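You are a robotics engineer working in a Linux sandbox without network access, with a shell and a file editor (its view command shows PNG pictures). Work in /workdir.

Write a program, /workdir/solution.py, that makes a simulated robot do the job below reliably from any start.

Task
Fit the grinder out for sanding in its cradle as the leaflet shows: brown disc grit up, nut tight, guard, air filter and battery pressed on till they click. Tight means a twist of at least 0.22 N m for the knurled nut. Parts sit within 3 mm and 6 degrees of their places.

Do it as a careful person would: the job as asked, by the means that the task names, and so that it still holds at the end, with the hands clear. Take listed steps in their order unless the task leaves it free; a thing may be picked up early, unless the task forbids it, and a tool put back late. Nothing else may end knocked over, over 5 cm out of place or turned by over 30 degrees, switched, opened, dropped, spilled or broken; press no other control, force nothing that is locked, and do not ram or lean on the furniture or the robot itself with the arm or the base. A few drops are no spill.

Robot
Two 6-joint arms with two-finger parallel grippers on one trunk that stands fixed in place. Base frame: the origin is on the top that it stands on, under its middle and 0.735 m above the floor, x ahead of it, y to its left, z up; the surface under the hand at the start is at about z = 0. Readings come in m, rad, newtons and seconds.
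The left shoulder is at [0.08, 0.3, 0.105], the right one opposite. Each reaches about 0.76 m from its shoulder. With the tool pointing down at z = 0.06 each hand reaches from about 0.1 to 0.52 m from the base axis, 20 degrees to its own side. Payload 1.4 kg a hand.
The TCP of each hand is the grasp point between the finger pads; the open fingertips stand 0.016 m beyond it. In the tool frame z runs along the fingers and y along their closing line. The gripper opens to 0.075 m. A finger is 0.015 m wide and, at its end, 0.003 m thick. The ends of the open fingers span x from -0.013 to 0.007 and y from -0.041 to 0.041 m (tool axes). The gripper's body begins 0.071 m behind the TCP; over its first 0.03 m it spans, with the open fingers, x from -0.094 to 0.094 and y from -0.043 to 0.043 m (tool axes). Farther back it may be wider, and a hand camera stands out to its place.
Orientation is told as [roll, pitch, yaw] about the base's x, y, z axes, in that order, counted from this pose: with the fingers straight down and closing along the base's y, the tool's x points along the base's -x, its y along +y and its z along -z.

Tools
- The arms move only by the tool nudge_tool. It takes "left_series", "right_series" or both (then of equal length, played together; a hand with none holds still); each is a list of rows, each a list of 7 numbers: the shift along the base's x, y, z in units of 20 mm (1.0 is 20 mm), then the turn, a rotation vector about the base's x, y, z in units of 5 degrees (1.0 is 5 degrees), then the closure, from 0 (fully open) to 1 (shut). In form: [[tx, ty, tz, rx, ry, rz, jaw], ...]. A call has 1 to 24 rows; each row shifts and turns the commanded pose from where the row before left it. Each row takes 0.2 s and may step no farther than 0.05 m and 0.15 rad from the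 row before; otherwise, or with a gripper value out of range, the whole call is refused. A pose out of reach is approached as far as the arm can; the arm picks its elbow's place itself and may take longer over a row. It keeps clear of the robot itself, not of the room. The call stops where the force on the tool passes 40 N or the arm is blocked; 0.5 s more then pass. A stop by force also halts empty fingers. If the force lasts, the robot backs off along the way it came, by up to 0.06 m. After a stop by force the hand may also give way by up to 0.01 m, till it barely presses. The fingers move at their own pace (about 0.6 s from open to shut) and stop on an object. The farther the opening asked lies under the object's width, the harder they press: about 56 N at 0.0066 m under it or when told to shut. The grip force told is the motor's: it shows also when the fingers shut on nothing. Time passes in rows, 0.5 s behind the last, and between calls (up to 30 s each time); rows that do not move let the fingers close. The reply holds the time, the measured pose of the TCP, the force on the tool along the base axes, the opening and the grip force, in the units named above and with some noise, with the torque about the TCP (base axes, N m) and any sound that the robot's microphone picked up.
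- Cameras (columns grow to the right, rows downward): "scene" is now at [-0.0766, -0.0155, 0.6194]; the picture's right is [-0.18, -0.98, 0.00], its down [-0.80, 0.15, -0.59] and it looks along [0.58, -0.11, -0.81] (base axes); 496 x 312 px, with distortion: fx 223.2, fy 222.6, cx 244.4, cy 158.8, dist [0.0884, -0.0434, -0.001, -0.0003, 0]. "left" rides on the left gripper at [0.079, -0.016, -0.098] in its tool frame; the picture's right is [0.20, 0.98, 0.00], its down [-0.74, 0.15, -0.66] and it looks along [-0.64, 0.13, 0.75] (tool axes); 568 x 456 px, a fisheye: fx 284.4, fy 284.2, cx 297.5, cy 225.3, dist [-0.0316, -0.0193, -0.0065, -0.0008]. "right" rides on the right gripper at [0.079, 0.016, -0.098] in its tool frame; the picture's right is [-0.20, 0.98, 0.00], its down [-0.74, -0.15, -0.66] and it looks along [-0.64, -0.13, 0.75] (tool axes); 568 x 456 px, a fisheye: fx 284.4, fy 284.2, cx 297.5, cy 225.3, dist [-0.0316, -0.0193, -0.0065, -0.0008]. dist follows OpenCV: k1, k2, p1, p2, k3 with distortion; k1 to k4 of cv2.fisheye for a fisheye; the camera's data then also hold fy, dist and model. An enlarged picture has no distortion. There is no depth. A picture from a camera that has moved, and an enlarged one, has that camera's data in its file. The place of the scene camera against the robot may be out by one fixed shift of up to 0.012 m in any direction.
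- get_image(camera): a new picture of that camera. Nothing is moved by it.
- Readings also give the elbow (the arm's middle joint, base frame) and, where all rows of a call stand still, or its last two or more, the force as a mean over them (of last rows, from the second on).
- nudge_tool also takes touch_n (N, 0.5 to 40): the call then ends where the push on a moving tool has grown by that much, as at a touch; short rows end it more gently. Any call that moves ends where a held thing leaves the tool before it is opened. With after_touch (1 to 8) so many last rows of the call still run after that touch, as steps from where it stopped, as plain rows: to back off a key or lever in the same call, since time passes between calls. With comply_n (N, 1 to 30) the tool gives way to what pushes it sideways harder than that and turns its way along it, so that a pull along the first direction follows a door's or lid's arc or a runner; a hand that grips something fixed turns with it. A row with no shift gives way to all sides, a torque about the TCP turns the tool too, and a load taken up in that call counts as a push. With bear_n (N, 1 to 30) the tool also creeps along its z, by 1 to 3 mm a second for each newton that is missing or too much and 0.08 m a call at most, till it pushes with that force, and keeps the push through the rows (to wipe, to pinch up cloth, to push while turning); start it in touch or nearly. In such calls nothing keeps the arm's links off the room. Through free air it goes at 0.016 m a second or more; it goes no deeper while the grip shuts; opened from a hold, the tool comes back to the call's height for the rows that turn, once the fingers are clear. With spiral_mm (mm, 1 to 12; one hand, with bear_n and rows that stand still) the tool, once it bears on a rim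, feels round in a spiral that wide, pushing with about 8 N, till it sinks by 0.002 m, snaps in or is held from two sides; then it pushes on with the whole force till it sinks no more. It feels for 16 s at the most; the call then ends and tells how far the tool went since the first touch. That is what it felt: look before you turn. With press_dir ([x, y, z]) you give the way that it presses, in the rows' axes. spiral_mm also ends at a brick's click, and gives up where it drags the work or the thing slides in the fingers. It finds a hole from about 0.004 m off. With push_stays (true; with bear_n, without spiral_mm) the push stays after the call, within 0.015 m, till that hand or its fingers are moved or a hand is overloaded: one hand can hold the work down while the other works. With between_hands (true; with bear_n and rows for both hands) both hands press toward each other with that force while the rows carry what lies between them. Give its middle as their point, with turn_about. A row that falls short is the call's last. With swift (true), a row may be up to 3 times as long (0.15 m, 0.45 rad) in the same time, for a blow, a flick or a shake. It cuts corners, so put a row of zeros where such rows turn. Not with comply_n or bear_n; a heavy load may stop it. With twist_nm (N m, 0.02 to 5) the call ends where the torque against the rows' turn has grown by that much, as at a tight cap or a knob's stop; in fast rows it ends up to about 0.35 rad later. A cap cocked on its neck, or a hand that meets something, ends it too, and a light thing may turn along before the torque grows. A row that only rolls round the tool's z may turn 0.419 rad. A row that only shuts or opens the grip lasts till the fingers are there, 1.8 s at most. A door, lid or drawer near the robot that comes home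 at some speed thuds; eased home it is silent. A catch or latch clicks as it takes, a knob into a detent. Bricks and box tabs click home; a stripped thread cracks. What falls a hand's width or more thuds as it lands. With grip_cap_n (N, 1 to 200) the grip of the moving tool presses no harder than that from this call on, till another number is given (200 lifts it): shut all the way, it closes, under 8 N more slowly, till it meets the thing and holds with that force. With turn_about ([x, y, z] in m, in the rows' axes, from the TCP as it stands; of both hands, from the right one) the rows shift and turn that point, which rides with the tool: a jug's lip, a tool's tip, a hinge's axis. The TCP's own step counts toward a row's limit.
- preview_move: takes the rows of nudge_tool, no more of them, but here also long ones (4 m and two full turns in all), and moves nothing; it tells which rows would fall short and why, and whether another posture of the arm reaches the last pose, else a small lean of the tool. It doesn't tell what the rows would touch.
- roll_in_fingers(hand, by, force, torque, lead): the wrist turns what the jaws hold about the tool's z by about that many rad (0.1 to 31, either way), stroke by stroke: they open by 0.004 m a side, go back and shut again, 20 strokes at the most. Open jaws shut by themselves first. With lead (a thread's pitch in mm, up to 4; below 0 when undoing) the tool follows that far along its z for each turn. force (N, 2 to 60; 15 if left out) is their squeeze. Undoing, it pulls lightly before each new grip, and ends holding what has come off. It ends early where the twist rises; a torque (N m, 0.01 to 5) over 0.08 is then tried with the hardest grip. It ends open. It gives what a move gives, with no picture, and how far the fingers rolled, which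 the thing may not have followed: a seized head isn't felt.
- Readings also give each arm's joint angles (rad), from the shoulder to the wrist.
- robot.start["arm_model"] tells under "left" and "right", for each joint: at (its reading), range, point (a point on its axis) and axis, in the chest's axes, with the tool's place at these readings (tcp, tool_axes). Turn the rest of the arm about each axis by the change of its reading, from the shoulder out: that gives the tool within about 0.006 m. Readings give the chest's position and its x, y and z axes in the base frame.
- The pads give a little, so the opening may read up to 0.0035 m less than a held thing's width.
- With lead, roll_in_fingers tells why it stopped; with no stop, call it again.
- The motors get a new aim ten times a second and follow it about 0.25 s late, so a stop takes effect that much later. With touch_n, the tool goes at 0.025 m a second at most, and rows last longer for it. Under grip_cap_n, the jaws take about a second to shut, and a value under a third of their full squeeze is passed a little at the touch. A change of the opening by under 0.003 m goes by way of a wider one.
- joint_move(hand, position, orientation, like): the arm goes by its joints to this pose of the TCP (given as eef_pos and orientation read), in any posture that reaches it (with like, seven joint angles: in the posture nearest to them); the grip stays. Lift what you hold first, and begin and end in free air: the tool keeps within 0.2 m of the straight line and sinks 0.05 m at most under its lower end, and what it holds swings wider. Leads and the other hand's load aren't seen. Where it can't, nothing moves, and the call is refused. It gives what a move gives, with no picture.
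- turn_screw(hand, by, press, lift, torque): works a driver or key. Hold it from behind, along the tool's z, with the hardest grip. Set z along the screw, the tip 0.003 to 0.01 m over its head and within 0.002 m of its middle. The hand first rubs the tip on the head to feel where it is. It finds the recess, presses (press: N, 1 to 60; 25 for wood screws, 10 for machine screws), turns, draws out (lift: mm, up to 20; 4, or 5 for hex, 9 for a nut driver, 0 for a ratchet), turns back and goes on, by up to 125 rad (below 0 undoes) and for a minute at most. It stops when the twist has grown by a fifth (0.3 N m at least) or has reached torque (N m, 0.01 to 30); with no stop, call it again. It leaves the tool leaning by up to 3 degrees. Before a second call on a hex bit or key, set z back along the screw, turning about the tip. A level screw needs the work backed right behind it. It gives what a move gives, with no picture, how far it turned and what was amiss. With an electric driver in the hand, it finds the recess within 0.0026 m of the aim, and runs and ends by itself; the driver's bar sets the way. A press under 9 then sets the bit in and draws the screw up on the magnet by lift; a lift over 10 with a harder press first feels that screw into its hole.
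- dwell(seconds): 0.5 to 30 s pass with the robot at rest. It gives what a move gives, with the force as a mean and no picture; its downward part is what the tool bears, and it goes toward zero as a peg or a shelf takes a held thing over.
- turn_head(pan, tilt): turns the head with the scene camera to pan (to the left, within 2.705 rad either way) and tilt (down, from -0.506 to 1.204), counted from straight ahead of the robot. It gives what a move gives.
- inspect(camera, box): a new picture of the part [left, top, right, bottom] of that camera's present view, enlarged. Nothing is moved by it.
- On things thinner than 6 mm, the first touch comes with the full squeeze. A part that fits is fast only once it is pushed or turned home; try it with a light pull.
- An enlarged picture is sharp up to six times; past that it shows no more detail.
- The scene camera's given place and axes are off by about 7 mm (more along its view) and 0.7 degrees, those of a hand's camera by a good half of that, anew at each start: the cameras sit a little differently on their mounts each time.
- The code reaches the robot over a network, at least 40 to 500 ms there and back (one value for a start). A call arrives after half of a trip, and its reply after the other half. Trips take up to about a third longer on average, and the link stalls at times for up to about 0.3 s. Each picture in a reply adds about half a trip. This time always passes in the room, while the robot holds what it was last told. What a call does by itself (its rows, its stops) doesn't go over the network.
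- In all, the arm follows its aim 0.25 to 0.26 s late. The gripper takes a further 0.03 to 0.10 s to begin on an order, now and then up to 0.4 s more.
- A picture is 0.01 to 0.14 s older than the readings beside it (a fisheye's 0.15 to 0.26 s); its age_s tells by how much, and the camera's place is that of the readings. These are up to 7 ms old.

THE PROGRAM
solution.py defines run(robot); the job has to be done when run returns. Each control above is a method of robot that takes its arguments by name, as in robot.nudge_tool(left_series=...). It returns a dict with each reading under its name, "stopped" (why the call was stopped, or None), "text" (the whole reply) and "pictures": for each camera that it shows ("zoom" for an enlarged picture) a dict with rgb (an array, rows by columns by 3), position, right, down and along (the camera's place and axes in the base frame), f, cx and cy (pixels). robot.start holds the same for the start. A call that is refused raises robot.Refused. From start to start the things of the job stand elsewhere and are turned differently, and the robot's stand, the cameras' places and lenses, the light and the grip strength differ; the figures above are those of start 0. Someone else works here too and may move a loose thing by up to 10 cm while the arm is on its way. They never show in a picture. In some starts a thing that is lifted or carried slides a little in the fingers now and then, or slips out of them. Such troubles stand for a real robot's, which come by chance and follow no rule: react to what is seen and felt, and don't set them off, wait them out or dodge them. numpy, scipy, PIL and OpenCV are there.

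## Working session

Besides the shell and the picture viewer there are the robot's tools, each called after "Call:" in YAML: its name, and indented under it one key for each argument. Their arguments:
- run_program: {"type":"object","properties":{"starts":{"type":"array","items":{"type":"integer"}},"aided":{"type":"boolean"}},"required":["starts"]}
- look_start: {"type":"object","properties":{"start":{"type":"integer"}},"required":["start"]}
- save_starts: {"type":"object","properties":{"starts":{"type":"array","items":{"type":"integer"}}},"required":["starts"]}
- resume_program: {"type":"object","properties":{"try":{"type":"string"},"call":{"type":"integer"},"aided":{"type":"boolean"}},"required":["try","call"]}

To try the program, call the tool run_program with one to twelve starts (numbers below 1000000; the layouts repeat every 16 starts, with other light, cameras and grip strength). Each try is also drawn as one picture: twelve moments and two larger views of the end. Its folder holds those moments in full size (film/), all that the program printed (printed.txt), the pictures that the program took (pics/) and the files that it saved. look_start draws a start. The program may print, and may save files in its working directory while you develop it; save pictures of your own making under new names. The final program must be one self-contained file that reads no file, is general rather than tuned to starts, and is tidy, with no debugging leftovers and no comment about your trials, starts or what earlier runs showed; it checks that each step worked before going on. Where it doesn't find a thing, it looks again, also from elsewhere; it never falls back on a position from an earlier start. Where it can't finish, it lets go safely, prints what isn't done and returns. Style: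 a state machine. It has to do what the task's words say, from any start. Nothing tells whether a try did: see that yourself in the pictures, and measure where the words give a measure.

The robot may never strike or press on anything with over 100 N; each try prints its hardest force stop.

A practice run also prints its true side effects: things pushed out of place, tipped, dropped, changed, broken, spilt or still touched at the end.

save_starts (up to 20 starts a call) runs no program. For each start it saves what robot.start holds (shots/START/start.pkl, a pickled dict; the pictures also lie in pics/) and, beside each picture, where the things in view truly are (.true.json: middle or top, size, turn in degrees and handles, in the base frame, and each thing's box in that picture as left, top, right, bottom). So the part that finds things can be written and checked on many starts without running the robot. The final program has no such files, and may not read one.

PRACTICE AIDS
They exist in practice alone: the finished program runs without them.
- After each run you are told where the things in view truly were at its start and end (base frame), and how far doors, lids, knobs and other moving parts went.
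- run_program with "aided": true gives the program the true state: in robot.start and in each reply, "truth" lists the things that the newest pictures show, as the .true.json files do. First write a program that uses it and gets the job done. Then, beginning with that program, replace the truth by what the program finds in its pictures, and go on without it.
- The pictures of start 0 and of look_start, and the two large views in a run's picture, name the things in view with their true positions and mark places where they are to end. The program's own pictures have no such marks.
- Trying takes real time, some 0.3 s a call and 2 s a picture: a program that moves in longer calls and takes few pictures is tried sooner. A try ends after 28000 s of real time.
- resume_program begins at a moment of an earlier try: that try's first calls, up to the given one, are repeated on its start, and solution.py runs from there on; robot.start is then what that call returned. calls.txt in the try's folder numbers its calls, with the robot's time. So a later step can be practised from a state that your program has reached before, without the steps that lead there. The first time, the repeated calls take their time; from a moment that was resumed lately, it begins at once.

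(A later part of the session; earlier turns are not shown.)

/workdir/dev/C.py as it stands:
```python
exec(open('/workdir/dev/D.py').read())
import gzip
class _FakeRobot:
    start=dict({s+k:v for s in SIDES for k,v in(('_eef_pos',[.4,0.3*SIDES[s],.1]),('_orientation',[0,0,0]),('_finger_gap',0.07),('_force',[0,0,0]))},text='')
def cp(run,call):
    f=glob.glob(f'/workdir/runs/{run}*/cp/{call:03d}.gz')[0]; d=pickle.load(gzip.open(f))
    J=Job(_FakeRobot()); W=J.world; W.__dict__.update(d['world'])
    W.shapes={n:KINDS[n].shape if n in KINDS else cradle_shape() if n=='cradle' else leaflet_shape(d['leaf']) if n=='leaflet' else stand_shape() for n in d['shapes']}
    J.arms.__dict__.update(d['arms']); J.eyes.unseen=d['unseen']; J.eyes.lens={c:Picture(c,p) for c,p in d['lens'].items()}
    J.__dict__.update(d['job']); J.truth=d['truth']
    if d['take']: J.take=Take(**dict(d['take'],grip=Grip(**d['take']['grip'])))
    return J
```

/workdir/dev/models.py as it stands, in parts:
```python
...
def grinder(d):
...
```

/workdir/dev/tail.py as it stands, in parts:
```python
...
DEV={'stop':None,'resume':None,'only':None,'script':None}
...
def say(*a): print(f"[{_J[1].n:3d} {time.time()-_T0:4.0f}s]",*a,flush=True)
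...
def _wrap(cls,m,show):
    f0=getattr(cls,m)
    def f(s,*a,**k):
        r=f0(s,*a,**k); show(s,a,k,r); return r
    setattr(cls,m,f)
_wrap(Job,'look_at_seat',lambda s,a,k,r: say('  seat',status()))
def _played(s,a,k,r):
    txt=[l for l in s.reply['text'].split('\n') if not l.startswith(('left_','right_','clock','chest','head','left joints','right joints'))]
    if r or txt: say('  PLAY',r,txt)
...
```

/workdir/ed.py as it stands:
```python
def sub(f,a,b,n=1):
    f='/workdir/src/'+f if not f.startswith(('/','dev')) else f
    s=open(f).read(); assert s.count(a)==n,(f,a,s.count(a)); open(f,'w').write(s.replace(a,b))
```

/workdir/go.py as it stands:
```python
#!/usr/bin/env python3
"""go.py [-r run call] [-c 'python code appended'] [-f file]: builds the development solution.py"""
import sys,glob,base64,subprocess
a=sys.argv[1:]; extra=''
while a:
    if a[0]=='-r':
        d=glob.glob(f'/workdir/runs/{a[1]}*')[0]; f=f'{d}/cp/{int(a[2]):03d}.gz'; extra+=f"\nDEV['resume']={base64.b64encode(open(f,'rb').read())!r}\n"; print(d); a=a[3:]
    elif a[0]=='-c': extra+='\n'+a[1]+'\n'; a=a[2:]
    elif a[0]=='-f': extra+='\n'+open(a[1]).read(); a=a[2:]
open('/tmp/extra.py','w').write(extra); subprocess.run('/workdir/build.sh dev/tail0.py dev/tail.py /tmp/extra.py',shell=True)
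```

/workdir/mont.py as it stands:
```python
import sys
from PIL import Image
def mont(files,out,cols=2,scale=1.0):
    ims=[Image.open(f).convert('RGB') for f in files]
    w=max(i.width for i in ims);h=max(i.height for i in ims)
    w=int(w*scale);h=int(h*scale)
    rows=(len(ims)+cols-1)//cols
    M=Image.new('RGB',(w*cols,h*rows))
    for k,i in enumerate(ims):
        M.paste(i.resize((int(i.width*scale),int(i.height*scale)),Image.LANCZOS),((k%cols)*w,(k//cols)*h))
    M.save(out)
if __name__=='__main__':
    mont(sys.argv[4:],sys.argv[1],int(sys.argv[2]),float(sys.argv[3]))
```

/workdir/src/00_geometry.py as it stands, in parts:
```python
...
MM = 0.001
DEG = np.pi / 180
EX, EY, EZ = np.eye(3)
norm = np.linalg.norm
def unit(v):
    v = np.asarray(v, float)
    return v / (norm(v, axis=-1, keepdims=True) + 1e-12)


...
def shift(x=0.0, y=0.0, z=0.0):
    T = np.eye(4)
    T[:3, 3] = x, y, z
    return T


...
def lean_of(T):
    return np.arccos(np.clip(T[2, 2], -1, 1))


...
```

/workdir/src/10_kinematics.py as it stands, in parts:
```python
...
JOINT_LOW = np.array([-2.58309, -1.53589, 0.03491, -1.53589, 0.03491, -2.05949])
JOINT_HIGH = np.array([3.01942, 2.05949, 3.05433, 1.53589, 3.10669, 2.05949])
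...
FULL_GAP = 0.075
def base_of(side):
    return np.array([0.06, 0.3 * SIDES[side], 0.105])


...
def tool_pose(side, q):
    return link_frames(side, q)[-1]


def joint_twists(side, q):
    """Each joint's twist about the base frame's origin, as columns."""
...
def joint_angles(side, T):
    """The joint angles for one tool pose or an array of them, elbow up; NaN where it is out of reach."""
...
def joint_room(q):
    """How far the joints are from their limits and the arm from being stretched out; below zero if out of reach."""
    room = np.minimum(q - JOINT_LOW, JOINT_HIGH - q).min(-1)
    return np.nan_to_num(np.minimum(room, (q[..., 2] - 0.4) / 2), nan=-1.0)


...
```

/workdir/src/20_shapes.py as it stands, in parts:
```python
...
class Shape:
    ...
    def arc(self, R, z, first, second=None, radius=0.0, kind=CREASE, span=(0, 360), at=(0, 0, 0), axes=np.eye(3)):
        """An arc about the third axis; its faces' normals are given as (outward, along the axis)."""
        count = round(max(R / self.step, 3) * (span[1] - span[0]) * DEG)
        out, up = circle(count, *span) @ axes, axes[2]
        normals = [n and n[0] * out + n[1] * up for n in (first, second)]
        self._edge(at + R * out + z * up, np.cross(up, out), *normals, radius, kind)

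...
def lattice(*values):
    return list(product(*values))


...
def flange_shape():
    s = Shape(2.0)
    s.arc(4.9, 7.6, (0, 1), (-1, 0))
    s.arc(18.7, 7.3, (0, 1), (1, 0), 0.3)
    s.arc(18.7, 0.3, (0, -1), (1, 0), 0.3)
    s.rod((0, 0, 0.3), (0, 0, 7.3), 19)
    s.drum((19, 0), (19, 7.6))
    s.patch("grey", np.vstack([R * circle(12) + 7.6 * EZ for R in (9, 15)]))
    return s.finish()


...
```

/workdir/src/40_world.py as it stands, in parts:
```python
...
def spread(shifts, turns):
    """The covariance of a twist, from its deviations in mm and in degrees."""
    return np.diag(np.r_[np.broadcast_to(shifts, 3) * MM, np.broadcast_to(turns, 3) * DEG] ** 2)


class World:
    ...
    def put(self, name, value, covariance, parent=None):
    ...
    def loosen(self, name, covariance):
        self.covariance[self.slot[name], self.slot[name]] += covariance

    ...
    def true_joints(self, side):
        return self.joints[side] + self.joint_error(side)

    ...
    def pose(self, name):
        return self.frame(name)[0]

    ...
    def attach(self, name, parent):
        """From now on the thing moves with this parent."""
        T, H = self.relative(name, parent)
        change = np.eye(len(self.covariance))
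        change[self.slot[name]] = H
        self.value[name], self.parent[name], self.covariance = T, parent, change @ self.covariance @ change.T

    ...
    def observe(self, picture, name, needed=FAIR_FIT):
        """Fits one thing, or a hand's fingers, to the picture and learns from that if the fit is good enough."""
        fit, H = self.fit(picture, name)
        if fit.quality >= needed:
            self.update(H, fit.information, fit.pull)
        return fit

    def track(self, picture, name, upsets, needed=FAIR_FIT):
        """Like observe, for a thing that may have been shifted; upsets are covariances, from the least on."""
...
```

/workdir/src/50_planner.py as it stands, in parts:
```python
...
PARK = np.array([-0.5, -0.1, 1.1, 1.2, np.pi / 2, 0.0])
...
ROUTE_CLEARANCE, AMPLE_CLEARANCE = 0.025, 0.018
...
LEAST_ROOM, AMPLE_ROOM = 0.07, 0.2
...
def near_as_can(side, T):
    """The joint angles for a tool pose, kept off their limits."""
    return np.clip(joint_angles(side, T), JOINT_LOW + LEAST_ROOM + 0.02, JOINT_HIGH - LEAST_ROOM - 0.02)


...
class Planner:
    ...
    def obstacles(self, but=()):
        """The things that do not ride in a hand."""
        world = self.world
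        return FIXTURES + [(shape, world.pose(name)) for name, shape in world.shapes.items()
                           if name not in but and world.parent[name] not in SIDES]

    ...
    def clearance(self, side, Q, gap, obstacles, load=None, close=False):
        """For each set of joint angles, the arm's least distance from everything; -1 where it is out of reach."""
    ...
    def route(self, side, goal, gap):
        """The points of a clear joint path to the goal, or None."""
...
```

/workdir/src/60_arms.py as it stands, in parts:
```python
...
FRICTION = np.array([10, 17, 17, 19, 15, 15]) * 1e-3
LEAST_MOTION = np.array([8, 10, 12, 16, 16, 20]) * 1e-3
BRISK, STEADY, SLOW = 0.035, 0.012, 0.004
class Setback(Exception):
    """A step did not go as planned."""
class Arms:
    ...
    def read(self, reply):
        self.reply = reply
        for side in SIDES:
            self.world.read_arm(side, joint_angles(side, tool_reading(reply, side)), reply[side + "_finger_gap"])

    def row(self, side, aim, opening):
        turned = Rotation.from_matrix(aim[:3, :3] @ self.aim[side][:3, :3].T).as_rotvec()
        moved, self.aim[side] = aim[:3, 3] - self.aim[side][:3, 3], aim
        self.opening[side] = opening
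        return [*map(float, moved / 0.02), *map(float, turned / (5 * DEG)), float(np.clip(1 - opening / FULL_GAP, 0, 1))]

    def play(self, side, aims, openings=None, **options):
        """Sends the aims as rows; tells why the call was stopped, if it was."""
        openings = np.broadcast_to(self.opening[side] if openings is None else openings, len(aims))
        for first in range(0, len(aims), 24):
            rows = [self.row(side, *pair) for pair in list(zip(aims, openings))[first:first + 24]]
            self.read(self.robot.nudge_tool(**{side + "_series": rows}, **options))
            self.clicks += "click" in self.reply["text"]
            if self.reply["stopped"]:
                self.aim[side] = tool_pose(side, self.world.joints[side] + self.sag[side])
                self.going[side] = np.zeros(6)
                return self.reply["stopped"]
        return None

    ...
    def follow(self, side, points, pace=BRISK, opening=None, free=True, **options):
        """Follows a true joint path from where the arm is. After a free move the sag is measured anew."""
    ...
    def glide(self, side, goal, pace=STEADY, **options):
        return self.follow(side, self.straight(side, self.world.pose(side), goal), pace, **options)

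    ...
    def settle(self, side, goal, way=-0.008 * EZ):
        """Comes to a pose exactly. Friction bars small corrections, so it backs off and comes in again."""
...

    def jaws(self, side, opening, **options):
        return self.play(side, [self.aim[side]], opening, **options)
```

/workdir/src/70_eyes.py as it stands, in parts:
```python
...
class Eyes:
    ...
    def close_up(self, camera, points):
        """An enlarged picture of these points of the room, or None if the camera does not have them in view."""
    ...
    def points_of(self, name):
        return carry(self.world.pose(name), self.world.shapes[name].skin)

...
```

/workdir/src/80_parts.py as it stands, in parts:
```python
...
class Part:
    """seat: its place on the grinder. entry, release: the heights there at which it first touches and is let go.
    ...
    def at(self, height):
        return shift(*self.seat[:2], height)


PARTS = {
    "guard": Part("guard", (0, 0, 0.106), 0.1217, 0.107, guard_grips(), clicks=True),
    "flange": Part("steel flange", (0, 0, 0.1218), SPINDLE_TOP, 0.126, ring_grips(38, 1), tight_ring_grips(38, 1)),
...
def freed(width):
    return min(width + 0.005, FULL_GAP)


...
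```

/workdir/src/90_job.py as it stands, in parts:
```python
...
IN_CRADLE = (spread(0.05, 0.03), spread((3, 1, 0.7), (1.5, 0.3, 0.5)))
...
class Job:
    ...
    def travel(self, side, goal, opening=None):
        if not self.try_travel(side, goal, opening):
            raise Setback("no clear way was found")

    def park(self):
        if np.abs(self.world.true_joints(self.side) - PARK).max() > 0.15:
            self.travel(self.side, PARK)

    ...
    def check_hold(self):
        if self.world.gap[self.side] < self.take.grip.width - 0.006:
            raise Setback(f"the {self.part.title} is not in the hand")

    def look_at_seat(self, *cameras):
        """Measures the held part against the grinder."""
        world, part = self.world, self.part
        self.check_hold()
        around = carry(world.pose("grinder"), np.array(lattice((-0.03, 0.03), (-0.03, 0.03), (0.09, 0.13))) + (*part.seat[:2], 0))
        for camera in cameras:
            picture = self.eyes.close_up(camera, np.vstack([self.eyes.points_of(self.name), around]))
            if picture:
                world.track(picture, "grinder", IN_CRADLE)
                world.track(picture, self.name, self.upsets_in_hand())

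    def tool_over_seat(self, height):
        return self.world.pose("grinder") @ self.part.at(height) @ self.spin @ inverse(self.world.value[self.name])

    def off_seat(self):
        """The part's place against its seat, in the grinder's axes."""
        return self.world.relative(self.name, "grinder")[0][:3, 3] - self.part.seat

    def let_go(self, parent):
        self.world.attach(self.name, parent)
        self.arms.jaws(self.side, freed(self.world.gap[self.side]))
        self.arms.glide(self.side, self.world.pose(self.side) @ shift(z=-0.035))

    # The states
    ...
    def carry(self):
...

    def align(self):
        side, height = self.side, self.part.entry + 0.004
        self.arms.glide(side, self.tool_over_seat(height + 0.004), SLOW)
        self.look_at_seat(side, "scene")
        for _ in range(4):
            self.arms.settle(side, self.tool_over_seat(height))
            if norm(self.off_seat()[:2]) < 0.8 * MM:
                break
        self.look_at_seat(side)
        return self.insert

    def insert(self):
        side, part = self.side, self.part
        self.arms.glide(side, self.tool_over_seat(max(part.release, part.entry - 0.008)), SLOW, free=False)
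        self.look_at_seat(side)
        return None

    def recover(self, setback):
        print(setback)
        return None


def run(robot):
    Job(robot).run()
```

Call:
resume_program:
  try: "011_start2"
  call: 31
  aided: true

```text
start 2: the program ran to its end; ended at 93 s after 17 calls; force stops 0; side effects: ag guard is still touched; picture: runs/014_start2/film.png
truly, at the start (base frame, m): steel flange middle [0.266, -0.083, 0.004], turned -161.0 degrees; red backing pad middle [0.28, 0.24, 0.069], turned -90.0 degrees; brown sanding disc middle [0.42, 0.24, 0.061], turned -90.0 degrees; black guard middle [0.259, -0.251, 0.027], turned -76.0 degrees; knurled nut middle [0.465, 0.019, 0.007], turned 35.0 degrees; orange air filter middle [0.257, 0.081, 0.022], turned 110.0 degrees; battery pack middle [0.512, -0.233, 0.05], turned 68.0 degrees; blue sanding disc middle [0.36, 0.37, 0.061], turned -90.0 degrees; cordless grinder middle [0.411, -0.006, 0.096], turned -90.0 degrees; torch middle [0.67, 0.44, 0.022], turned -102.0 degrees; lid middle [0.67, -0.47, 0.153], turned -80.0 degrees; penetrating oil can middle [0.67, -0.47, 0.081], turned -80.0 degrees; leaflet middle [0.636, 0.059, 0.133], turned -85.0 degrees
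truly, at the end (base frame, m): steel flange middle [0.266, -0.083, 0.004], turned -161.0 degrees; red backing pad middle [0.28, 0.24, 0.069], turned -90.0 degrees; brown sanding disc middle [0.42, 0.24, 0.061], turned -90.0 degrees; black guard middle [0.363, 0.079, 0.132], turned -90.0 degrees; knurled nut middle [0.465, 0.019, 0.007], turned 35.0 degrees; orange air filter middle [0.257, 0.081, 0.022], turned 110.0 degrees; battery pack middle [0.512, -0.233, 0.05], turned 68.0 degrees; cordless grinder middle [0.412, -0.006, 0.095], turned -90.0 degrees; leaflet middle [0.636, 0.059, 0.133], turned -85.0 degrees; blue sanding disc middle [0.36, 0.37, 0.061], turned -90.0 degrees
[ 32    6s]  off [-1.27  0.24  0.47] sd [0.9  1.06 0.92] lean 0.3 yaw -0.5 TRUE [359.  79. 133.] z105 tilt 1 yaw -90.0 gap 3.0 F [6.4 5.3 1.2]
[ 33    9s]   PLAY None ['heard: snap']
[ 34   10s] 5 [ 0.05 -1.68 12.55 -9.5   3.   -1.75] [ 2.13 -0.24  1.79  2.73  1.79 -1.78]  off [-0.48  0.51 -2.23] sd [0.99 1.14 1.02] lean 0.4 yaw -0.6 TRUE [359.  78. 131.] z103 tilt 1 yaw -90.0 gap 3.0 F [5.  3.1 5.1] [-0.39, 0.5, 0.12]
[ 36   15s] 10 [  2.42  -6.04  25.6  -22.35   8.77  -3.39] [ 2.87  0.01  2.71  7.55 -1.68 -5.23]  off [-0.57  0.89 -3.57] sd [1.09 1.25 1.13] lean 0.8 yaw -0.6 TRUE [360.  78. 131.] z104 tilt 1 yaw -90.0 gap 3.2 F [1.8 1.2 7.1] [-0.32, 0.55, 0.09]
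[ 38   21s] 15 [  4.59  -7.49  31.55 -27.1   15.01  -5.69] [ 3.61  0.06  3.26 12.38 -1.22 -9.19]  off [-0.16  1.1  -4.76] sd [1.14 1.32 1.17] lean 1.1 yaw -0.6 TRUE [360.  78. 131.] z104 tilt 1 yaw -90.0 gap 3.2 F [ 2.7  1.4 14.5] [-0.31, 0.72, 0.14]
[ 40   26s] 20 [  4.29  -5.24  34.07 -30.96  15.26 -13.09] [  4.28  -0.36   4.72  12.68  -0.2  -16.36]  off [ 0.25  1.74 -6.48] sd [1.17 1.34 1.2 ] lean 1.4 yaw -0.3 TRUE [360.  79. 132.] z104 tilt 0 yaw -90.0 gap 3.2 F [ 0.7 -0.6 17.1] [-0.19, 0.79, 0.16]
[ 42   31s] 25 [  4.27 -10.05  53.72 -52.97  19.5  -21.6 ] [  5.44  -1.28   6.87  18.    -6.56 -24.78]  off [ 0.74  3.42 -9.14] sd [1.22 1.4  1.27] lean 2.0 yaw -0.1 TRUE [361.  79. 132.] z104 tilt 1 yaw -90.0 gap 3.5 F [-0.7 -2.1 21.2] [-0.01, 1.07, 0.27]
[ 44   36s] 30 [  3.21   1.38  58.19 -52.56  20.75 -27.14] [ 10.44  -1.53  12.02  17.33   9.9  -29.67]  off [  2.69   3.21 -16.3 ] sd [1.24 1.42 1.32] lean 2.0 yaw 0.1 TRUE [362.  79. 132.] z104 tilt 1 yaw -90.0 gap 3.7 F [-1.9 -2.2 23.8] [0.07, 1.16, 0.24]
[ 46   41s] 35 [  6.36   2.84  60.85 -56.09  23.63 -32.73] [ 10.84  -0.62  13.14  18.07  10.64 -37.71]  off [  2.37   2.83 -17.79] sd [1.28 1.47 1.33] lean 2.3 yaw 0.4 TRUE [362.  79. 132.] z103 tilt 2 yaw -90.0 gap 3.7 F [-3.2 -4.2 27.2] [0.22, 1.33, 0.33]
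[ 47   43s]     track scene grinder q0.66 n201 d [-0.29 -0.07  0.12] [-1.12 -0.    0.11]
[ 47   43s]     track scene guard q0.77 n159 d [-2.6  -0.73 16.52] [-4.38  1.38 -0.37]
[ 48   48s]     track right grinder q0.58 n79 d [ 9.06 -4.73 -7.21] [-1.92 -0.96  0.06]
[ 48   48s]     track right guard q0.73 n84 d [ 0.71  1.68 -4.71] [-0.02 -0.05 -0.07]
[ 48   48s]   seat  off [-3.93  0.19 -3.99] sd [0.43 0.41 0.47] lean 0.5 yaw -0.1 TRUE [363.  79. 132.] z103 tilt 2 yaw -90.0 gap 3.7 F [-3.2 -4.2 27.2]
```

```bash
cd /workdir
python3 - <<'EOF'
from ed import sub
sub('60_arms.py','''LEAST_MOTION =''','''STIFFNESS = np.array([60, 60, 60, 30, 8, 8])
LEAST_MOTION =''')
sub('60_arms.py','''            self.clicks += "click" in self.reply["text"]
''','''            self.clicks += any(sound in self.reply["text"] for sound in ("click", "snap"))
''')
sub('60_arms.py','''    def jaws(self''','''    def bear(self, side, aim, point, forces):
        """Adds to an aim the joint offsets with which the arm exerts these forces at a point, one in each row."""
        twists = joint_twists(side, self.world.true_joints(side))
        offsets = np.c_[forces, np.cross(point, forces)] @ twists / STIFFNESS
        return self.play(side, tool_pose(side, joint_angles(side, aim) + offsets))

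    def jaws(self''')
sub('80_parts.py','''"guard": Part("guard", (0, 0, 0.106), 0.1217, 0.107,''','''"guard": Part("guard", (0, 0, 0.1045), 0.1217, 0.105,''')
s=open('src/90_job.py').read()
a=s.index('    def align(self):'); b=s.index('    def recover(')
s=s[:a]+'''    def align(self):
        side, height = self.side, self.part.entry + 0.004
        self.arms.glide(side, self.tool_over_seat(height + 0.009), SLOW)
        self.look_at_seat(side, "scene")
        for _ in range(4):
            self.arms.settle(side, self.tool_over_seat(height))
            if norm(self.off_seat()[:2]) < 0.8 * MM:
                break
        self.look_at_seat(side)
        return self.insert

    def insert(self):
        side, part = self.side, self.part
        self.arms.glide(side, self.tool_over_seat(max(part.release, part.entry - 0.008)), SLOW, free=False)
        self.look_at_seat(side, "scene")
        if self.height() > max(part.release + 0.002, part.entry - 0.004):
            raise Setback(f"the {part.title} does not go on")
        self.arms.glide(side, self.tool_over_seat(part.release), SLOW, free=False)
        self.look_at_seat(side, "scene")
        return self.press if part.clicks else self.release

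    def press(self):
        arms, side = self.arms, self.side
        aim, clicks, force = arms.aim[side], arms.clicks, 0
        point = (self.world.pose(side)[:3, 3] + 2 * self.world.pose(self.name)[:3, 3]) / 3
        while arms.clicks == clicks and force < 20:
            arms.bear(side, aim, point, -np.outer(force + np.array([1, 2, 3, 3]), EZ))
            force += 3
        arms.bear(side, aim, point, -np.outer(np.linspace(force, 0, 5), EZ))
        return self.release

    def release(self):
        self.let_go("grinder")
        return self.verify

    def verify(self):
        world, name = self.world, self.name
        world.loosen(name, spread(1, 1))
        world.put(name, self.part.at(self.part.seat[2]) @ self.spin, spread(1.5, 2), "grinder")
        self.travel(self.side, near_as_can(self.side, shift(z=0.05) @ world.pose(self.side)))
        picture = self.eyes.close_up("scene", self.points_at_seat())
        world.track(picture, "grinder", IN_CRADLE)
        world.observe(picture, name)
        self.to_do.pop(0)
        self.shifts = 0
        return self.find if self.to_do else None

'''+s[b:]
open('src/90_job.py','w').write(s)
sub('90_job.py','''        around = carry(world.pose("grinder"), np.array(lattice((-0.03, 0.03), (-0.03, 0.03), (0.09, 0.13))) + (*part.seat[:2], 0))
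        for camera in cameras:
            picture = self.eyes.close_up(camera, np.vstack([self.eyes.points_of(self.name), around]))
''','''        for camera in cameras:
            picture = self.eyes.close_up(camera, self.points_at_seat())
''')
sub('90_job.py','''        world, part = self.world, self.part
        self.check_hold()
''','''        world = self.world
        self.check_hold()
''')
sub('90_job.py','''    def look_at_seat(self''','''    def points_at_seat(self):
        around = np.array(lattice((-0.03, 0.03), (-0.03, 0.03), (0.09, 0.13)))
        return np.vstack([self.eyes.points_of(self.name), carry(self.world.pose("grinder") @ self.part.at(0), around)])

    def look_at_seat(self''')
sub('90_job.py','''    def let_go(self, parent):
        self.world.attach(self.name, parent)
        self.arms.jaws(self.side, freed(self.world.gap[self.side]))
        self.arms.glide(self.side, self.world.pose(self.side) @ shift(z=-0.035))
''','''    def height(self):
        return self.off_seat()[2] + self.part.seat[2]

    def let_go(self, parent):
        """Opens the hand and draws it back, by the opening and the way that leave the most room."""
        world, side = self.world, self.side
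        world.attach(self.name, parent)
        here, obstacles = world.pose(side), self.planner.obstacles()
        ways = [np.array([shift(*unit(share * EZ - here[:3, 2]) * k) @ here for k in (0.008, 0.016, 0.027, 0.04)])
                for share in (0, 0.5, 2, 100)]
        openings = np.minimum(world.gap[side] + np.array([0.005, 0.009, 0.014]), FULL_GAP)
        way, opening = max(product(ways, openings), key=lambda pair: self.planner.clearance(
            side, joint_angles(side, pair[0]), pair[1], obstacles, close=True).clip(max=AMPLE_CLEARANCE).mean())
        self.arms.jaws(side, opening)
        self.arms.follow(side, joint_angles(side, way), SLOW, free=False)
''')
EOF
./go.py -r 011 31 -c "DEV['stop']=lambda J,s: J.name=='pad'"
```

```text
/workdir/runs/011_start2
```

Call:
resume_program:
  try: "011_start2"
  call: 31
  aided: true

```text
start 2: the program ran to its end; ended at 169 s after 42 calls; force stops 0; side effects: none; picture: runs/015_start2/film.png
truly, at the start (base frame, m): steel flange middle [0.266, -0.083, 0.004], turned -161.0 degrees; red backing pad middle [0.28, 0.24, 0.069], turned -90.0 degrees; brown sanding disc middle [0.42, 0.24, 0.061], turned -90.0 degrees; black guard middle [0.259, -0.251, 0.027], turned -76.0 degrees; knurled nut middle [0.465, 0.019, 0.007], turned 35.0 degrees; orange air filter middle [0.257, 0.081, 0.022], turned 110.0 degrees; battery pack middle [0.512, -0.233, 0.05], turned 68.0 degrees; blue sanding disc middle [0.36, 0.37, 0.061], turned -90.0 degrees; cordless grinder middle [0.411, -0.006, 0.096], turned -90.0 degrees; torch middle [0.67, 0.44, 0.022], turned -102.0 degrees; lid middle [0.67, -0.47, 0.153], turned -80.0 degrees; penetrating oil can middle [0.67, -0.47, 0.081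], turned -80.0 degrees; leaflet middle [0.636, 0.059, 0.133], turned -85.0 degrees
truly, at the end (base frame, m): steel flange middle [0.36, 0.09, 0.13], turned -113.0 degrees; red backing pad middle [0.28, 0.24, 0.069], turned -90.0 degrees; brown sanding disc middle [0.42, 0.24, 0.061], turned -90.0 degrees; black guard middle [0.36, 0.079, 0.132], turned -90.0 degrees; knurled nut middle [0.465, 0.019, 0.007], turned 35.0 degrees; orange air filter middle [0.257, 0.081, 0.022], turned 110.0 degrees; battery pack middle [0.512, -0.233, 0.05], turned 68.0 degrees; cordless grinder middle [0.411, -0.006, 0.096], turned -90.0 degrees; leaflet middle [0.636, 0.059, 0.133], turned -85.0 degrees; blue sanding disc middle [0.36, 0.37, 0.061], turned -90.0 degrees
 0.6 yaw 135.5 TRUE [351.  88. 194.] z190 tilt 0 yaw -114.0 gap 34.3 F [-6.5 -8.  -8. ]
[ 60   81s]     track right grinder q0.62 n110 d [-0.35 -0.04 -0.55] [-1.69 -0.09  1.03]
[ 60   82s]     track right flange q0.64 n101 d [ 0.18 -0.03 -0.07] [-0.03 -0.06 -0.03]
[ 61   84s]     track scene grinder q0.72 n140 d [-0.29 -1.9  -0.88] [ 0.3   0.21 -0.48]
[ 61   84s]     track scene flange q0.66 n72 d [ 0.83  0.14 -0.11] [-0.11 -0.35  0.05]
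[ 61   84s]   seat  off [-2.26  1.34 52.07] sd [0.4  0.22 0.31] lean 1.9 yaw 134.4 TRUE [363.  92. 177.] z173 tilt 1 yaw -114.0 gap 34.3 F [5.1 7.3 4.3]
[ 64   93s]     track right grinder q0.62 n92 d [-0.02  0.96  0.91] [ 0.14  0.1  -0.02]
[ 64   93s]     track right flange q0.68 n99 d [ 0.02 -0.01 -0.09] [ 0.03 -0.   -0.03]
[ 64   93s]   seat  off [-0.49 -0.54 46.24] sd [0.47 0.18 0.35] lean 0.3 yaw 134.7 TRUE [360.  90. 172.] z167 tilt 2 yaw -114.0 gap 33.7 F [4.6 8.1 4.8]
[ 64   93s] == insert ['flange'] right  off [-0.49 -0.54 46.24] sd [0.47 0.18 0.35] lean 0.3 yaw 134.7 TRUE [360.  90. 172.] z167 tilt 2 yaw -114.0 gap 33.7 F [4.6 8.1 4.8]
[ 66   99s]     track right grinder q0.58 n81 d [-0.39  0.01  1.02] [0.07 0.13 0.07]
[ 66  100s]     track right flange q0.72 n91 d [ 0.07 -0.02 -0.06] [ 0.04 -0.12 -0.02]
[ 67  102s]     track scene grinder q0.66 n126 d [-0.04 -0.18  0.04] [ 0.02 -0.02 -0.03]
[ 67  102s]     track scene flange q0.73 n67 d [ 0.14  0.13 -0.31] [-0.09 -0.15  0.03]
[ 67  102s]   seat  off [-0.36 -0.26 29.99] sd [0.3  0.17 0.25] lean 0.4 yaw 135.4 TRUE [360.  90. 156.] z152 tilt 2 yaw -113.0 gap 33.7 F [5.6 9.1 4.3]
[ 69  109s]     track right grinder q0.74 n23 d [-1.72 -1.43  0.18] [0.01 0.07 0.26]
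[ 69  109s]     track right flange q0.72 n15 d [0.01 0.   0.04] [ 0.   -0.05 -0.  ]
[ 70  111s]     track scene grinder q0.70 n75 d [ 0.68 -0.05  0.82] [ 0.41 -0.42 -0.16]
[ 70  111s]     track scene flange q0.74 n67 d [-0.71  0.02 -0.52] [ 0.04  0.11 -0.08]
[ 70  112s]   seat  off [0.52 0.41 3.75] sd [0.54 0.41 0.7 ] lean 0.9 yaw 135.2 TRUE [360.  90. 130.] z126 tilt 1 yaw -113.0 gap 33.7 F [5.8 6.6 3.9]
[ 70  112s] == release ['flange'] right  off [0.52 0.41 3.75] sd [0.54 0.41 0.7 ] lean 0.9 yaw 135.2 TRUE [360.  90. 130.] z126 tilt 1 yaw -113.0 gap 33.7 F [5.8 6.6 3.9]
[ 73  117s] == verify ['flange'] right  off [0.52 0.41 3.75] sd [0.54 0.41 0.7 ] lean 0.9 yaw 135.2 TRUE [360.  90. 130.] z126 tilt 0 yaw -113.0 gap 48.1 F [-5.  -8.5 -5.9]
[ 73  117s] SETBACK no clear way was found
no clear way was found
```

```bash
cd /workdir; cat > p.sh <<'EOF'
#!/bin/sh
# p.sh RUN [from to]: short view of a run's prints
f=$(ls -d /workdir/runs/$1* | head -1)/printed.txt
sed -e 's/ sd \[[^]]*\]//' -e 's/  */ /g' -e 's/\[ /[/g' $f | awk -v a=${2:-0} -v b=${3:-99999} '{n=$1; gsub(/\[/,"",n); if (n+0>=a && n+0<=b || n+0==0) print}' | cut -c1-${4:-170}
EOF
chmod +x p.sh; ./p.sh 015 0 60; python3 mont.py /tmp/a.png 4 0.6 $(ls runs/015_start2/ov/*.jpg | tail -16)
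```

```text
[31 1s] == insert ['guard'] right off [-0.03 0.54 21.1 ] lean 0.5 yaw 0.3 TRUE [360. 77. 153.] z124 tilt 1 yaw -90.0 gap 2.9 F [7.2 5.8 3.1]
[33 8s] track right grinder q0.72 n102 d [0.06 -0.44 -0.11] [-0.48 -0.31 0.56]
[33 8s] track right guard q0.71 n81 d [-0.13 0.03 0.1 ] [-0.02 0.06 -0.07]
[34 12s] track scene grinder q0.73 n172 d [0.46 -0.75 -0.47] [0.05 -0.01 -0.22]
[34 12s] track scene guard q0.76 n181 d [0.38 0. 0.37] [-0.18 0.08 0.19]
[34 12s] seat off [-0.61 -0.5 12.67] lean 0.8 yaw -0.7 TRUE [359. 79. 144.] z115 tilt 1 yaw -90.0 gap 3.2 F [6.7 5.4 1.8]
[36 18s] track right grinder q0.71 n95 d [0.75 -0.24 -0.23] [-0.13 -0.14 0.05]
[36 18s] track right guard q0.72 n81 d [-0.03 0.05 -0.01] [0.08 0.13 -0.02]
[37 20s] track scene grinder q0.72 n170 d [-0.12 -0.03 0.02] [0.02 0.08 0.01]
[37 20s] track scene guard q0.76 n183 d [0.18 0.23 0.44] [-0.11 0.09 0.07]
[37 20s] seat off [-0.99 0.17 5.5 ] lean 0.9 yaw -0.4 TRUE [360. 79. 137.] z108 tilt 1 yaw -90.0 gap 3.2 F [1.9 1.9 1.4]
[37 20s] == press ['guard'] right off [-0.99 0.17 5.5 ] lean 0.9 yaw -0.4 TRUE [360. 79. 137.] z108 tilt 1 yaw -90.0 gap 3.2 F [1.9 1.9 1.4]
[39 23s] PLAY None ['heard: snap']
[40 27s] == release ['guard'] right off [-0.66 1.19 -0.32] lean 0.8 yaw -0.3 TRUE [360. 79. 132.] z105 tilt 0 yaw -90.0 gap 3.3 F [1. -0.9 2.7]
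[43 38s] == verify ['guard'] right off [-0.66 1.19 -0.32] lean 0.8 yaw -0.3 TRUE [360. 79. 132.] z105 tilt 0 yaw -90.0 gap 17.2 F [-5.8 -6.5 -5.4]
[45 42s] track scene grinder q0.71 n197 d [-0.11 -0. -0. ] [0.01 0.1 0.02]
[45 42s] observe scene guard q0.75 n197 d [-0.25 -0.09 0.47] [-0.47 0.05 -0.11]
[45 42s] == find ['flange'] right TRUE [266. -83. 4.] z0 tilt 0 yaw -161.0 gap 17.2 F [-5.5 -8.3 -8.1]
[45 42s] == approach ['flange'] right TRUE [266. -83. 4.] z0 tilt 0 yaw -161.0 gap 17.2 F [-5.5 -8.3 -8.1]
[48 52s] observe right grinder q0.70 n214 d [-1.41 -3.84 -2.46] [-0.31 -0.33 0.48]
[48 52s] observe right cradle q0.71 n399 d [-0.81 -1.82 1.02] [-0.3 0.44 0.11]
[48 52s] observe right nut q0.71 n87 d [-0.15 -0.02 -2.18] [-0.03 0.39 0.06]
[48 52s] observe right filter q0.72 n126 d [0.38 0.2 -0.32] [-0.12 -0. -0.14]
[48 52s] observe right flange q0.71 n110 d [0.25 0.27 -0.15] [0.01 -0.01 -0.48]
[48 52s] track right flange q0.72 n111 d [0.21 0.06 -0.11] [0. -0.02 -0.3 ]
[48 53s] == grasp ['flange'] right TRUE [266. -83. 4.] z0 tilt 0 yaw -161.0 gap 54.3 F [1.8 -0.1 3.2]
[50 56s] track right flange q0.79 n110 d [1.36 -0.31 0.63] [0.05 -0.2 -0.16]
[52 60s] == lift ['flange'] right TRUE [266. -81. 4.] z0 tilt 0 yaw -160.0 gap 34.3 F [-2. 0.5 4.2]
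[54 64s] track right flange q0.69 n101 d [-1.67 0.23 -2.14] [-1.14 1. 0.22]
[54 64s] == carry ['flange'] right TRUE [263. -85. 56.] z52 tilt 1 yaw -159.0 gap 34.3 F [-1.4 0.6 -3.5]
[57 72s] track scene grinder q0.67 n171 d [-0.07 0.1 -0.05] [0.03 0.05 -0.04]
[57 72s] track scene flange q0.65 n94 d [-1.87 3.28 -3.26] [-0.08 0.42 0.44]
[58 75s] track right grinder q0.53 n120 d [0.26 0.9 -1.58] [-0.1 -0.06 -0.2 ]
[58 75s] track right flange q0.66 n102 d [0.2 -0.07 -0.19] [0.06 -0.13 -0.04]
[58 75s] seat off [2.14 -8.01 68.33] lean 0.6 yaw 135.5 TRUE [351. 88. 194.] z190 tilt 0 yaw -114.0 gap 34.3 F [-6.5 -8. -8. ]
[58 75s] == align ['flange'] right off [2.14 -8.01 68.33] lean 0.6 yaw 135.5 TRUE [351. 88. 194.] z190 tilt 0 yaw -114.0 gap 34.3 F [-6.5 -8. -8. ]
[60 81s] track right grinder q0.62 n110 d [-0.35 -0.04 -0.55] [-1.69 -0.09 1.03]
[60 82s] track right flange q0.64 n101 d [0.18 -0.03 -0.07] [-0.03 -0.06 -0.03]
no clear way was found
```

View /tmp/a.png

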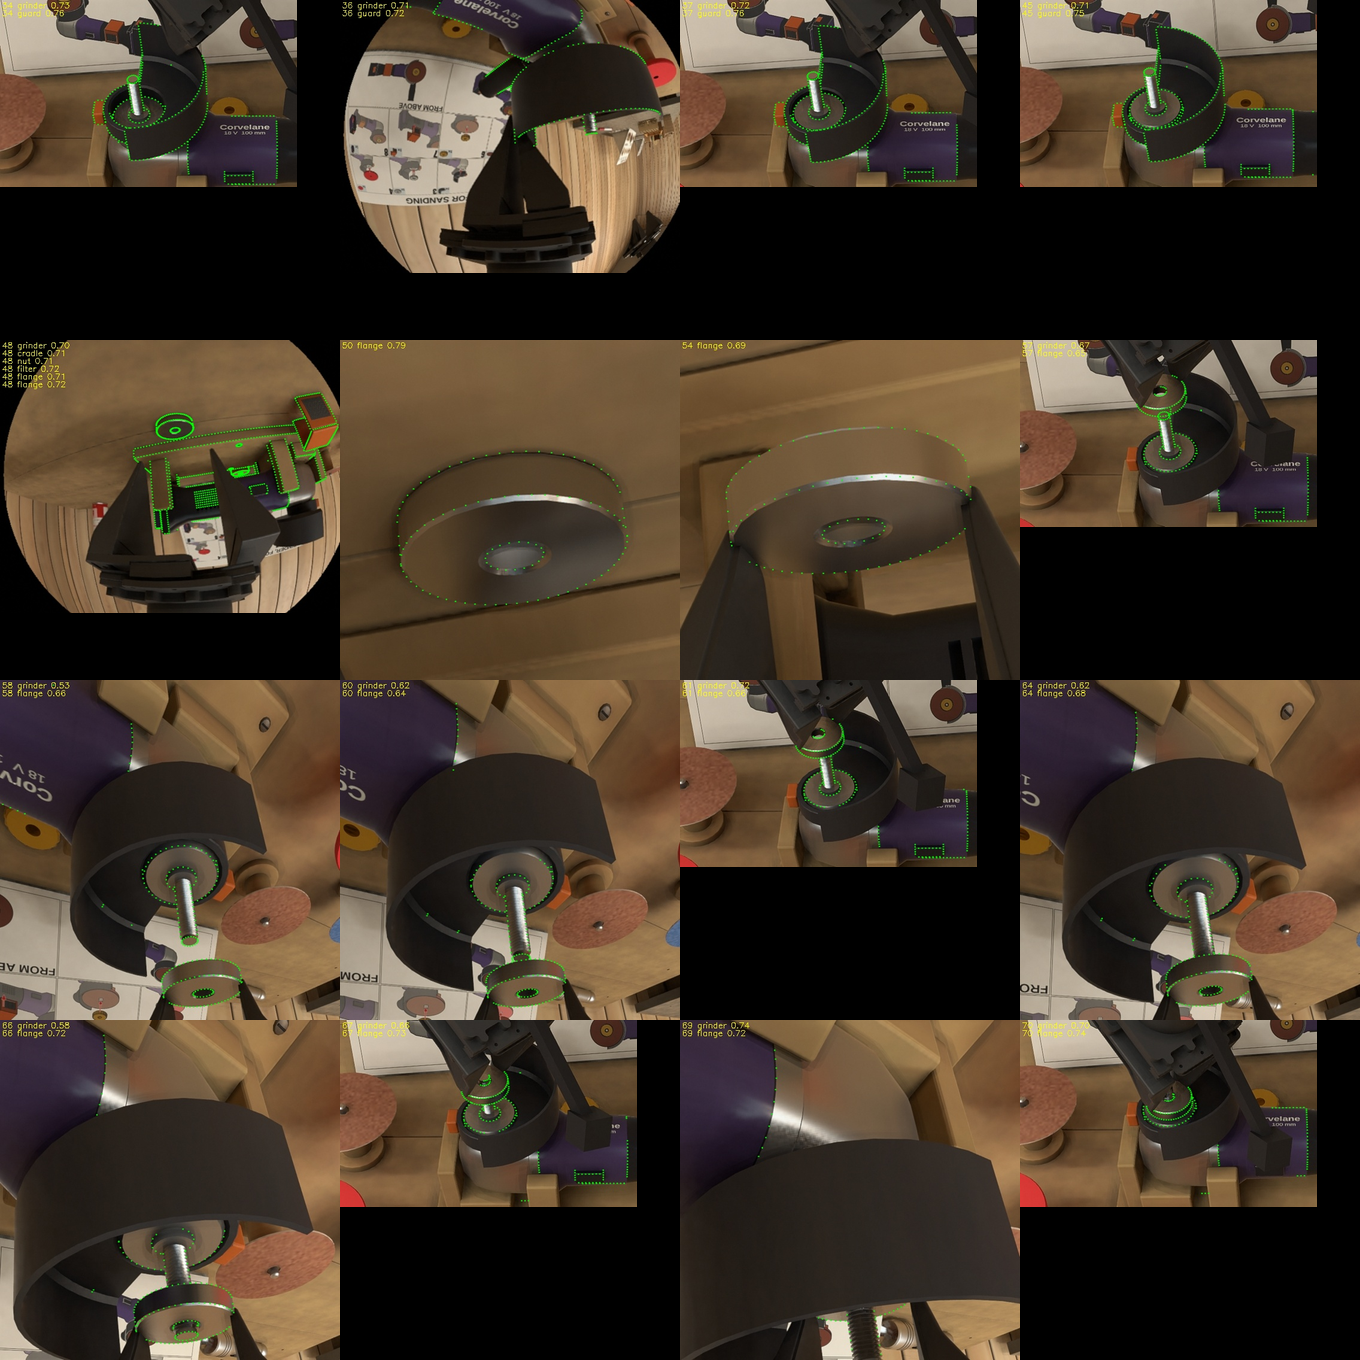

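```bash
cd /workdir; cat > /tmp/t.py <<'EOF'
exec(open('/workdir/dev/C.py').read())
J=cp('015',73); W=J.world; P=J.planner; side='right'
st=W.true_joints(side); goal=near_as_can(side, shift(z=0.05) @ W.pose(side)); print(st,goal,joint_room(st),joint_room(goal),W.pose(side))
print(P.clearance(side,np.array([st,goal]),W.gap[side],P.obstacles()))
print(P.route(side,goal,W.gap[side])); print(P.route(side,PARK,W.gap[side]))
EOF
python3 /tmp/t.py
```

```text
[0.9366 0.5539 0.8898 1.1164 1.5885 0.1236] [0.9366    nan    nan    nan 1.5885 0.1236] 0.24491664268469066 -1.0 [[-0.59   -0.7325  0.3397  0.3482]
 [-0.594   0.6787  0.4319  0.0961]
 [-0.5469  0.053  -0.8355  0.1952]
 [ 0.      0.      0.      1.    ]]
[ 0.0161 -1.    ]
None
[[ 0.9366  0.5539  0.8898  1.1164  1.5885  0.1236]
 [ 0.9366  0.5539  0.8898  1.1164  1.5885  0.1236]
 [-0.5    -0.1     1.1     1.2     1.5708 -0.    ]
 [-0.5    -0.1     1.1     1.2     1.5708  0.    ]]
```

```bash
cd /workdir; python3 - <<'EOF'
from ed import sub
sub('50_planner.py','''    """The joint angles for a tool pose, kept off their limits."""
    return np.clip(joint_angles(side, T), JOINT_LOW + LEAST_ROOM + 0.02, JOINT_HIGH - LEAST_ROOM - 0.02)''','''    """The joint angles for a tool pose, drawn in where it is too far and kept off their limits."""
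    inward = unit((base_of(side) - T[:3, 3]) * (1, 1, 0))
    Q = joint_angles(side, np.array([shift(*inward * 0.005 * k) @ T for k in range(24)]))
    return np.clip(Q[np.argmax(Q[:, 2] > 0.56)], JOINT_LOW + LEAST_ROOM + 0.02, JOINT_HIGH - LEAST_ROOM - 0.02)''')
sub('20_shapes.py','''    s.arc(4.9, 7.6, (0, 1), (-1, 0))
''','''    s.arc(5.9, 7.6, (0, 1), (-1, 1))
''')
sub('90_job.py','''        world.loosen(name, spread(1, 1))
        world.put(name, self.part.at(self.part.seat[2]) @ self.spin, spread(1.5, 2), "grinder")
        self.travel(self.side, near_as_can(self.side, shift(z=0.05) @ world.pose(self.side)))
''','''        world.put(name, self.part.at(self.part.seat[2]) @ self.spin, spread((1, 1, 3), 2), "grinder")
        self.park()
''')
sub('90_job.py','''        world.observe(picture, name)
        self.to_do''','''        world.observe(picture, name)
        self.off_seat()
        self.to_do''')
sub('dev/tail.py','''def _played(''','''_wrap(Job,'verify',lambda s,a,k,r: say('  verified',{n:(s.world.value[n][:3,3]*1000,round(lean_of(s.world.value[n])/DEG,1)) for n in s.world.shapes if s.world.parent[n]=='grinder'}))
def _played(''')
EOF
./go.py -r 015 73 -c "DEV['stop']=lambda J,s: J.name=='nut'"
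```

```text
/workdir/runs/015_start2
```

Call:
resume_program:
  try: "015_start2"
  call: 73
  aided: true

```text
start 2: the program ran to its end; ended at 315 s after 57 calls; force stops 0; side effects: ag disc is still touched; picture: runs/016_start2/film.png
truly, at the start (base frame, m): steel flange middle [0.266, -0.083, 0.004], turned -161.0 degrees; red backing pad middle [0.28, 0.24, 0.069], turned -90.0 degrees; brown sanding disc middle [0.42, 0.24, 0.061], turned -90.0 degrees; black guard middle [0.259, -0.251, 0.027], turned -76.0 degrees; knurled nut middle [0.465, 0.019, 0.007], turned 35.0 degrees; orange air filter middle [0.257, 0.081, 0.022], turned 110.0 degrees; battery pack middle [0.512, -0.233, 0.05], turned 68.0 degrees; blue sanding disc middle [0.36, 0.37, 0.061], turned -90.0 degrees; cordless grinder middle [0.411, -0.006, 0.096], turned -90.0 degrees; torch middle [0.67, 0.44, 0.022], turned -102.0 degrees; lid middle [0.67, -0.47, 0.153], turned -80.0 degrees; penetrating oil can middle [0.67, -0.47, 0.081], turned -80.0 degrees; leaflet middle [0.636, 0.059, 0.133], turned -85.0 degrees
truly, at the end (base frame, m): red backing pad middle [0.36, 0.09, 0.143], turned -86.0 degrees; brown sanding disc middle [0.361, 0.09, 0.161], turned -150.0 degrees; black guard middle [0.36, 0.079, 0.132], turned -90.0 degrees; knurled nut middle [0.465, 0.019, 0.007], turned 35.0 degrees; orange air filter middle [0.257, 0.081, 0.022], turned 110.0 degrees; battery pack middle [0.512, -0.233, 0.05], turned 68.0 degrees; cordless grinder middle [0.411, -0.006, 0.096], turned -90.0 degrees; blue sanding disc middle [0.359, 0.371, 0.061], turned -83.0 degrees; leaflet middle [0.636, 0.059, 0.133], turned -85.0 degrees; lid middle [0.67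, -0.47, 0.153], turned -80.0 degrees; torch middle [0.67, 0.44, 0.022], turned -102.0 degrees
 ['disc'] left  TRUE [416. 240.  76.] z46 tilt 30 yaw -91.0 gap 0.2 F [ 0.9 -0.8 -5. ]
[118  237s]     track left disc q0.85 n79 d [-0.18 -0.43 -0.08] [-0.2   0.11 -0.31]
[118  237s] == carry ['disc'] left  TRUE [414. 240. 134.] z105 tilt 30 yaw -91.0 gap 0.2 F [-0.4  0.3 -5. ]
[120  245s]     track scene grinder q0.75 n62 d [ 0.01 -0.    0.02] [ 0.03  0.   -0.01]
[120  245s]     track scene disc q0.85 n96 d [ 0.95 -0.49  0.87] [ 0.56 -0.23  0.11]
[121  248s]     track left grinder q0.64 n337 d [0.02 0.42 0.4 ] [ 0.12  0.05 -0.08]
[121  248s]     track left disc q0.82 n79 d [ 0.01 -0.29  0.02] [-0.09 -0.04 -0.2 ]
[121  249s]   seat  off [ 2.16 -1.47 40.78] sd [0.25 0.32 0.21] lean 0.5 yaw 29.9 TRUE [358.  87. 189.] z188 tilt 0 yaw -150.0 gap 0.2 F [1.  1.2 2.4]
[121  249s] == align ['disc'] left  off [ 2.16 -1.47 40.78] sd [0.25 0.32 0.21] lean 0.5 yaw 29.9 TRUE [358.  87. 189.] z188 tilt 0 yaw -150.0 gap 0.2 F [1.  1.2 2.4]
[123  255s]     track left grinder q0.56 n383 d [-2.12  2.74  0.06] [0.28 0.09 0.38]
[123  256s]     track left disc q0.81 n79 d [-0.04 -0.11 -0.  ] [-0.01 -0.   -0.09]
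[124  257s]     track scene grinder q0.77 n72 d [0.01 0.02 0.  ] [ 0.01 -0.    0.02]
[124  258s]     track scene disc q0.84 n96 d [0.27 0.01 0.03] [ 0.08 -0.02  0.14]
[124  258s]   seat  off [ 1.48  0.16 29.89] sd [0.21 0.27 0.19] lean 0.7 yaw 29.7 TRUE [360.  88. 178.] z177 tilt 1 yaw -150.0 gap 0.2 F [ 0.  -0.9  3.4]
[127  266s]     track left grinder q0.65 n286 d [-0.54  0.59 -0.45] [0.1  0.05 0.02]
[127  266s]     track left disc q0.83 n79 d [-0.05 -0.15 -0.03] [-0.02 -0.01 -0.13]
[127  266s]   seat  off [-0.22 -0.26 21.46] sd [0.4  0.31 0.22] lean 0.1 yaw 29.7 TRUE [360.  90. 169.] z168 tilt 1 yaw -150.0 gap 0.2 F [-0.7 -1.4  2.8]
[127  266s] == insert ['disc'] left  off [-0.22 -0.26 21.46] sd [0.4  0.31 0.22] lean 0.1 yaw 29.7 TRUE [360.  90. 169.] z168 tilt 1 yaw -150.0 gap 0.2 F [-0.7 -1.4  2.8]
[129  273s]     track left grinder q0.63 n254 d [-0.35  0.88 -0.35] [0.06 0.03 0.16]
[129  273s]     track left disc q0.83 n79 d [-0.06 -0.12 -0.01] [-0.01 -0.01 -0.11]
[130  275s]     track scene grinder q0.77 n103 d [-0.   -0.07  0.  ] [ 0.02 -0.01 -0.01]
[130  275s]     track scene disc q0.85 n96 d [-0.   -0.25  0.1 ] [ 0.19 -0.13 -0.05]
[130  275s]   seat  off [-0.11  0.91 12.91] sd [0.18 0.24 0.19] lean 0.7 yaw 30.0 TRUE [361.  90. 161.] z160 tilt 0 yaw -150.0 gap 0.2 F [ 0.4 -0.7  2.1]
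[130  275s] SETBACK the brown disc does not go on
the brown disc does not go on
```

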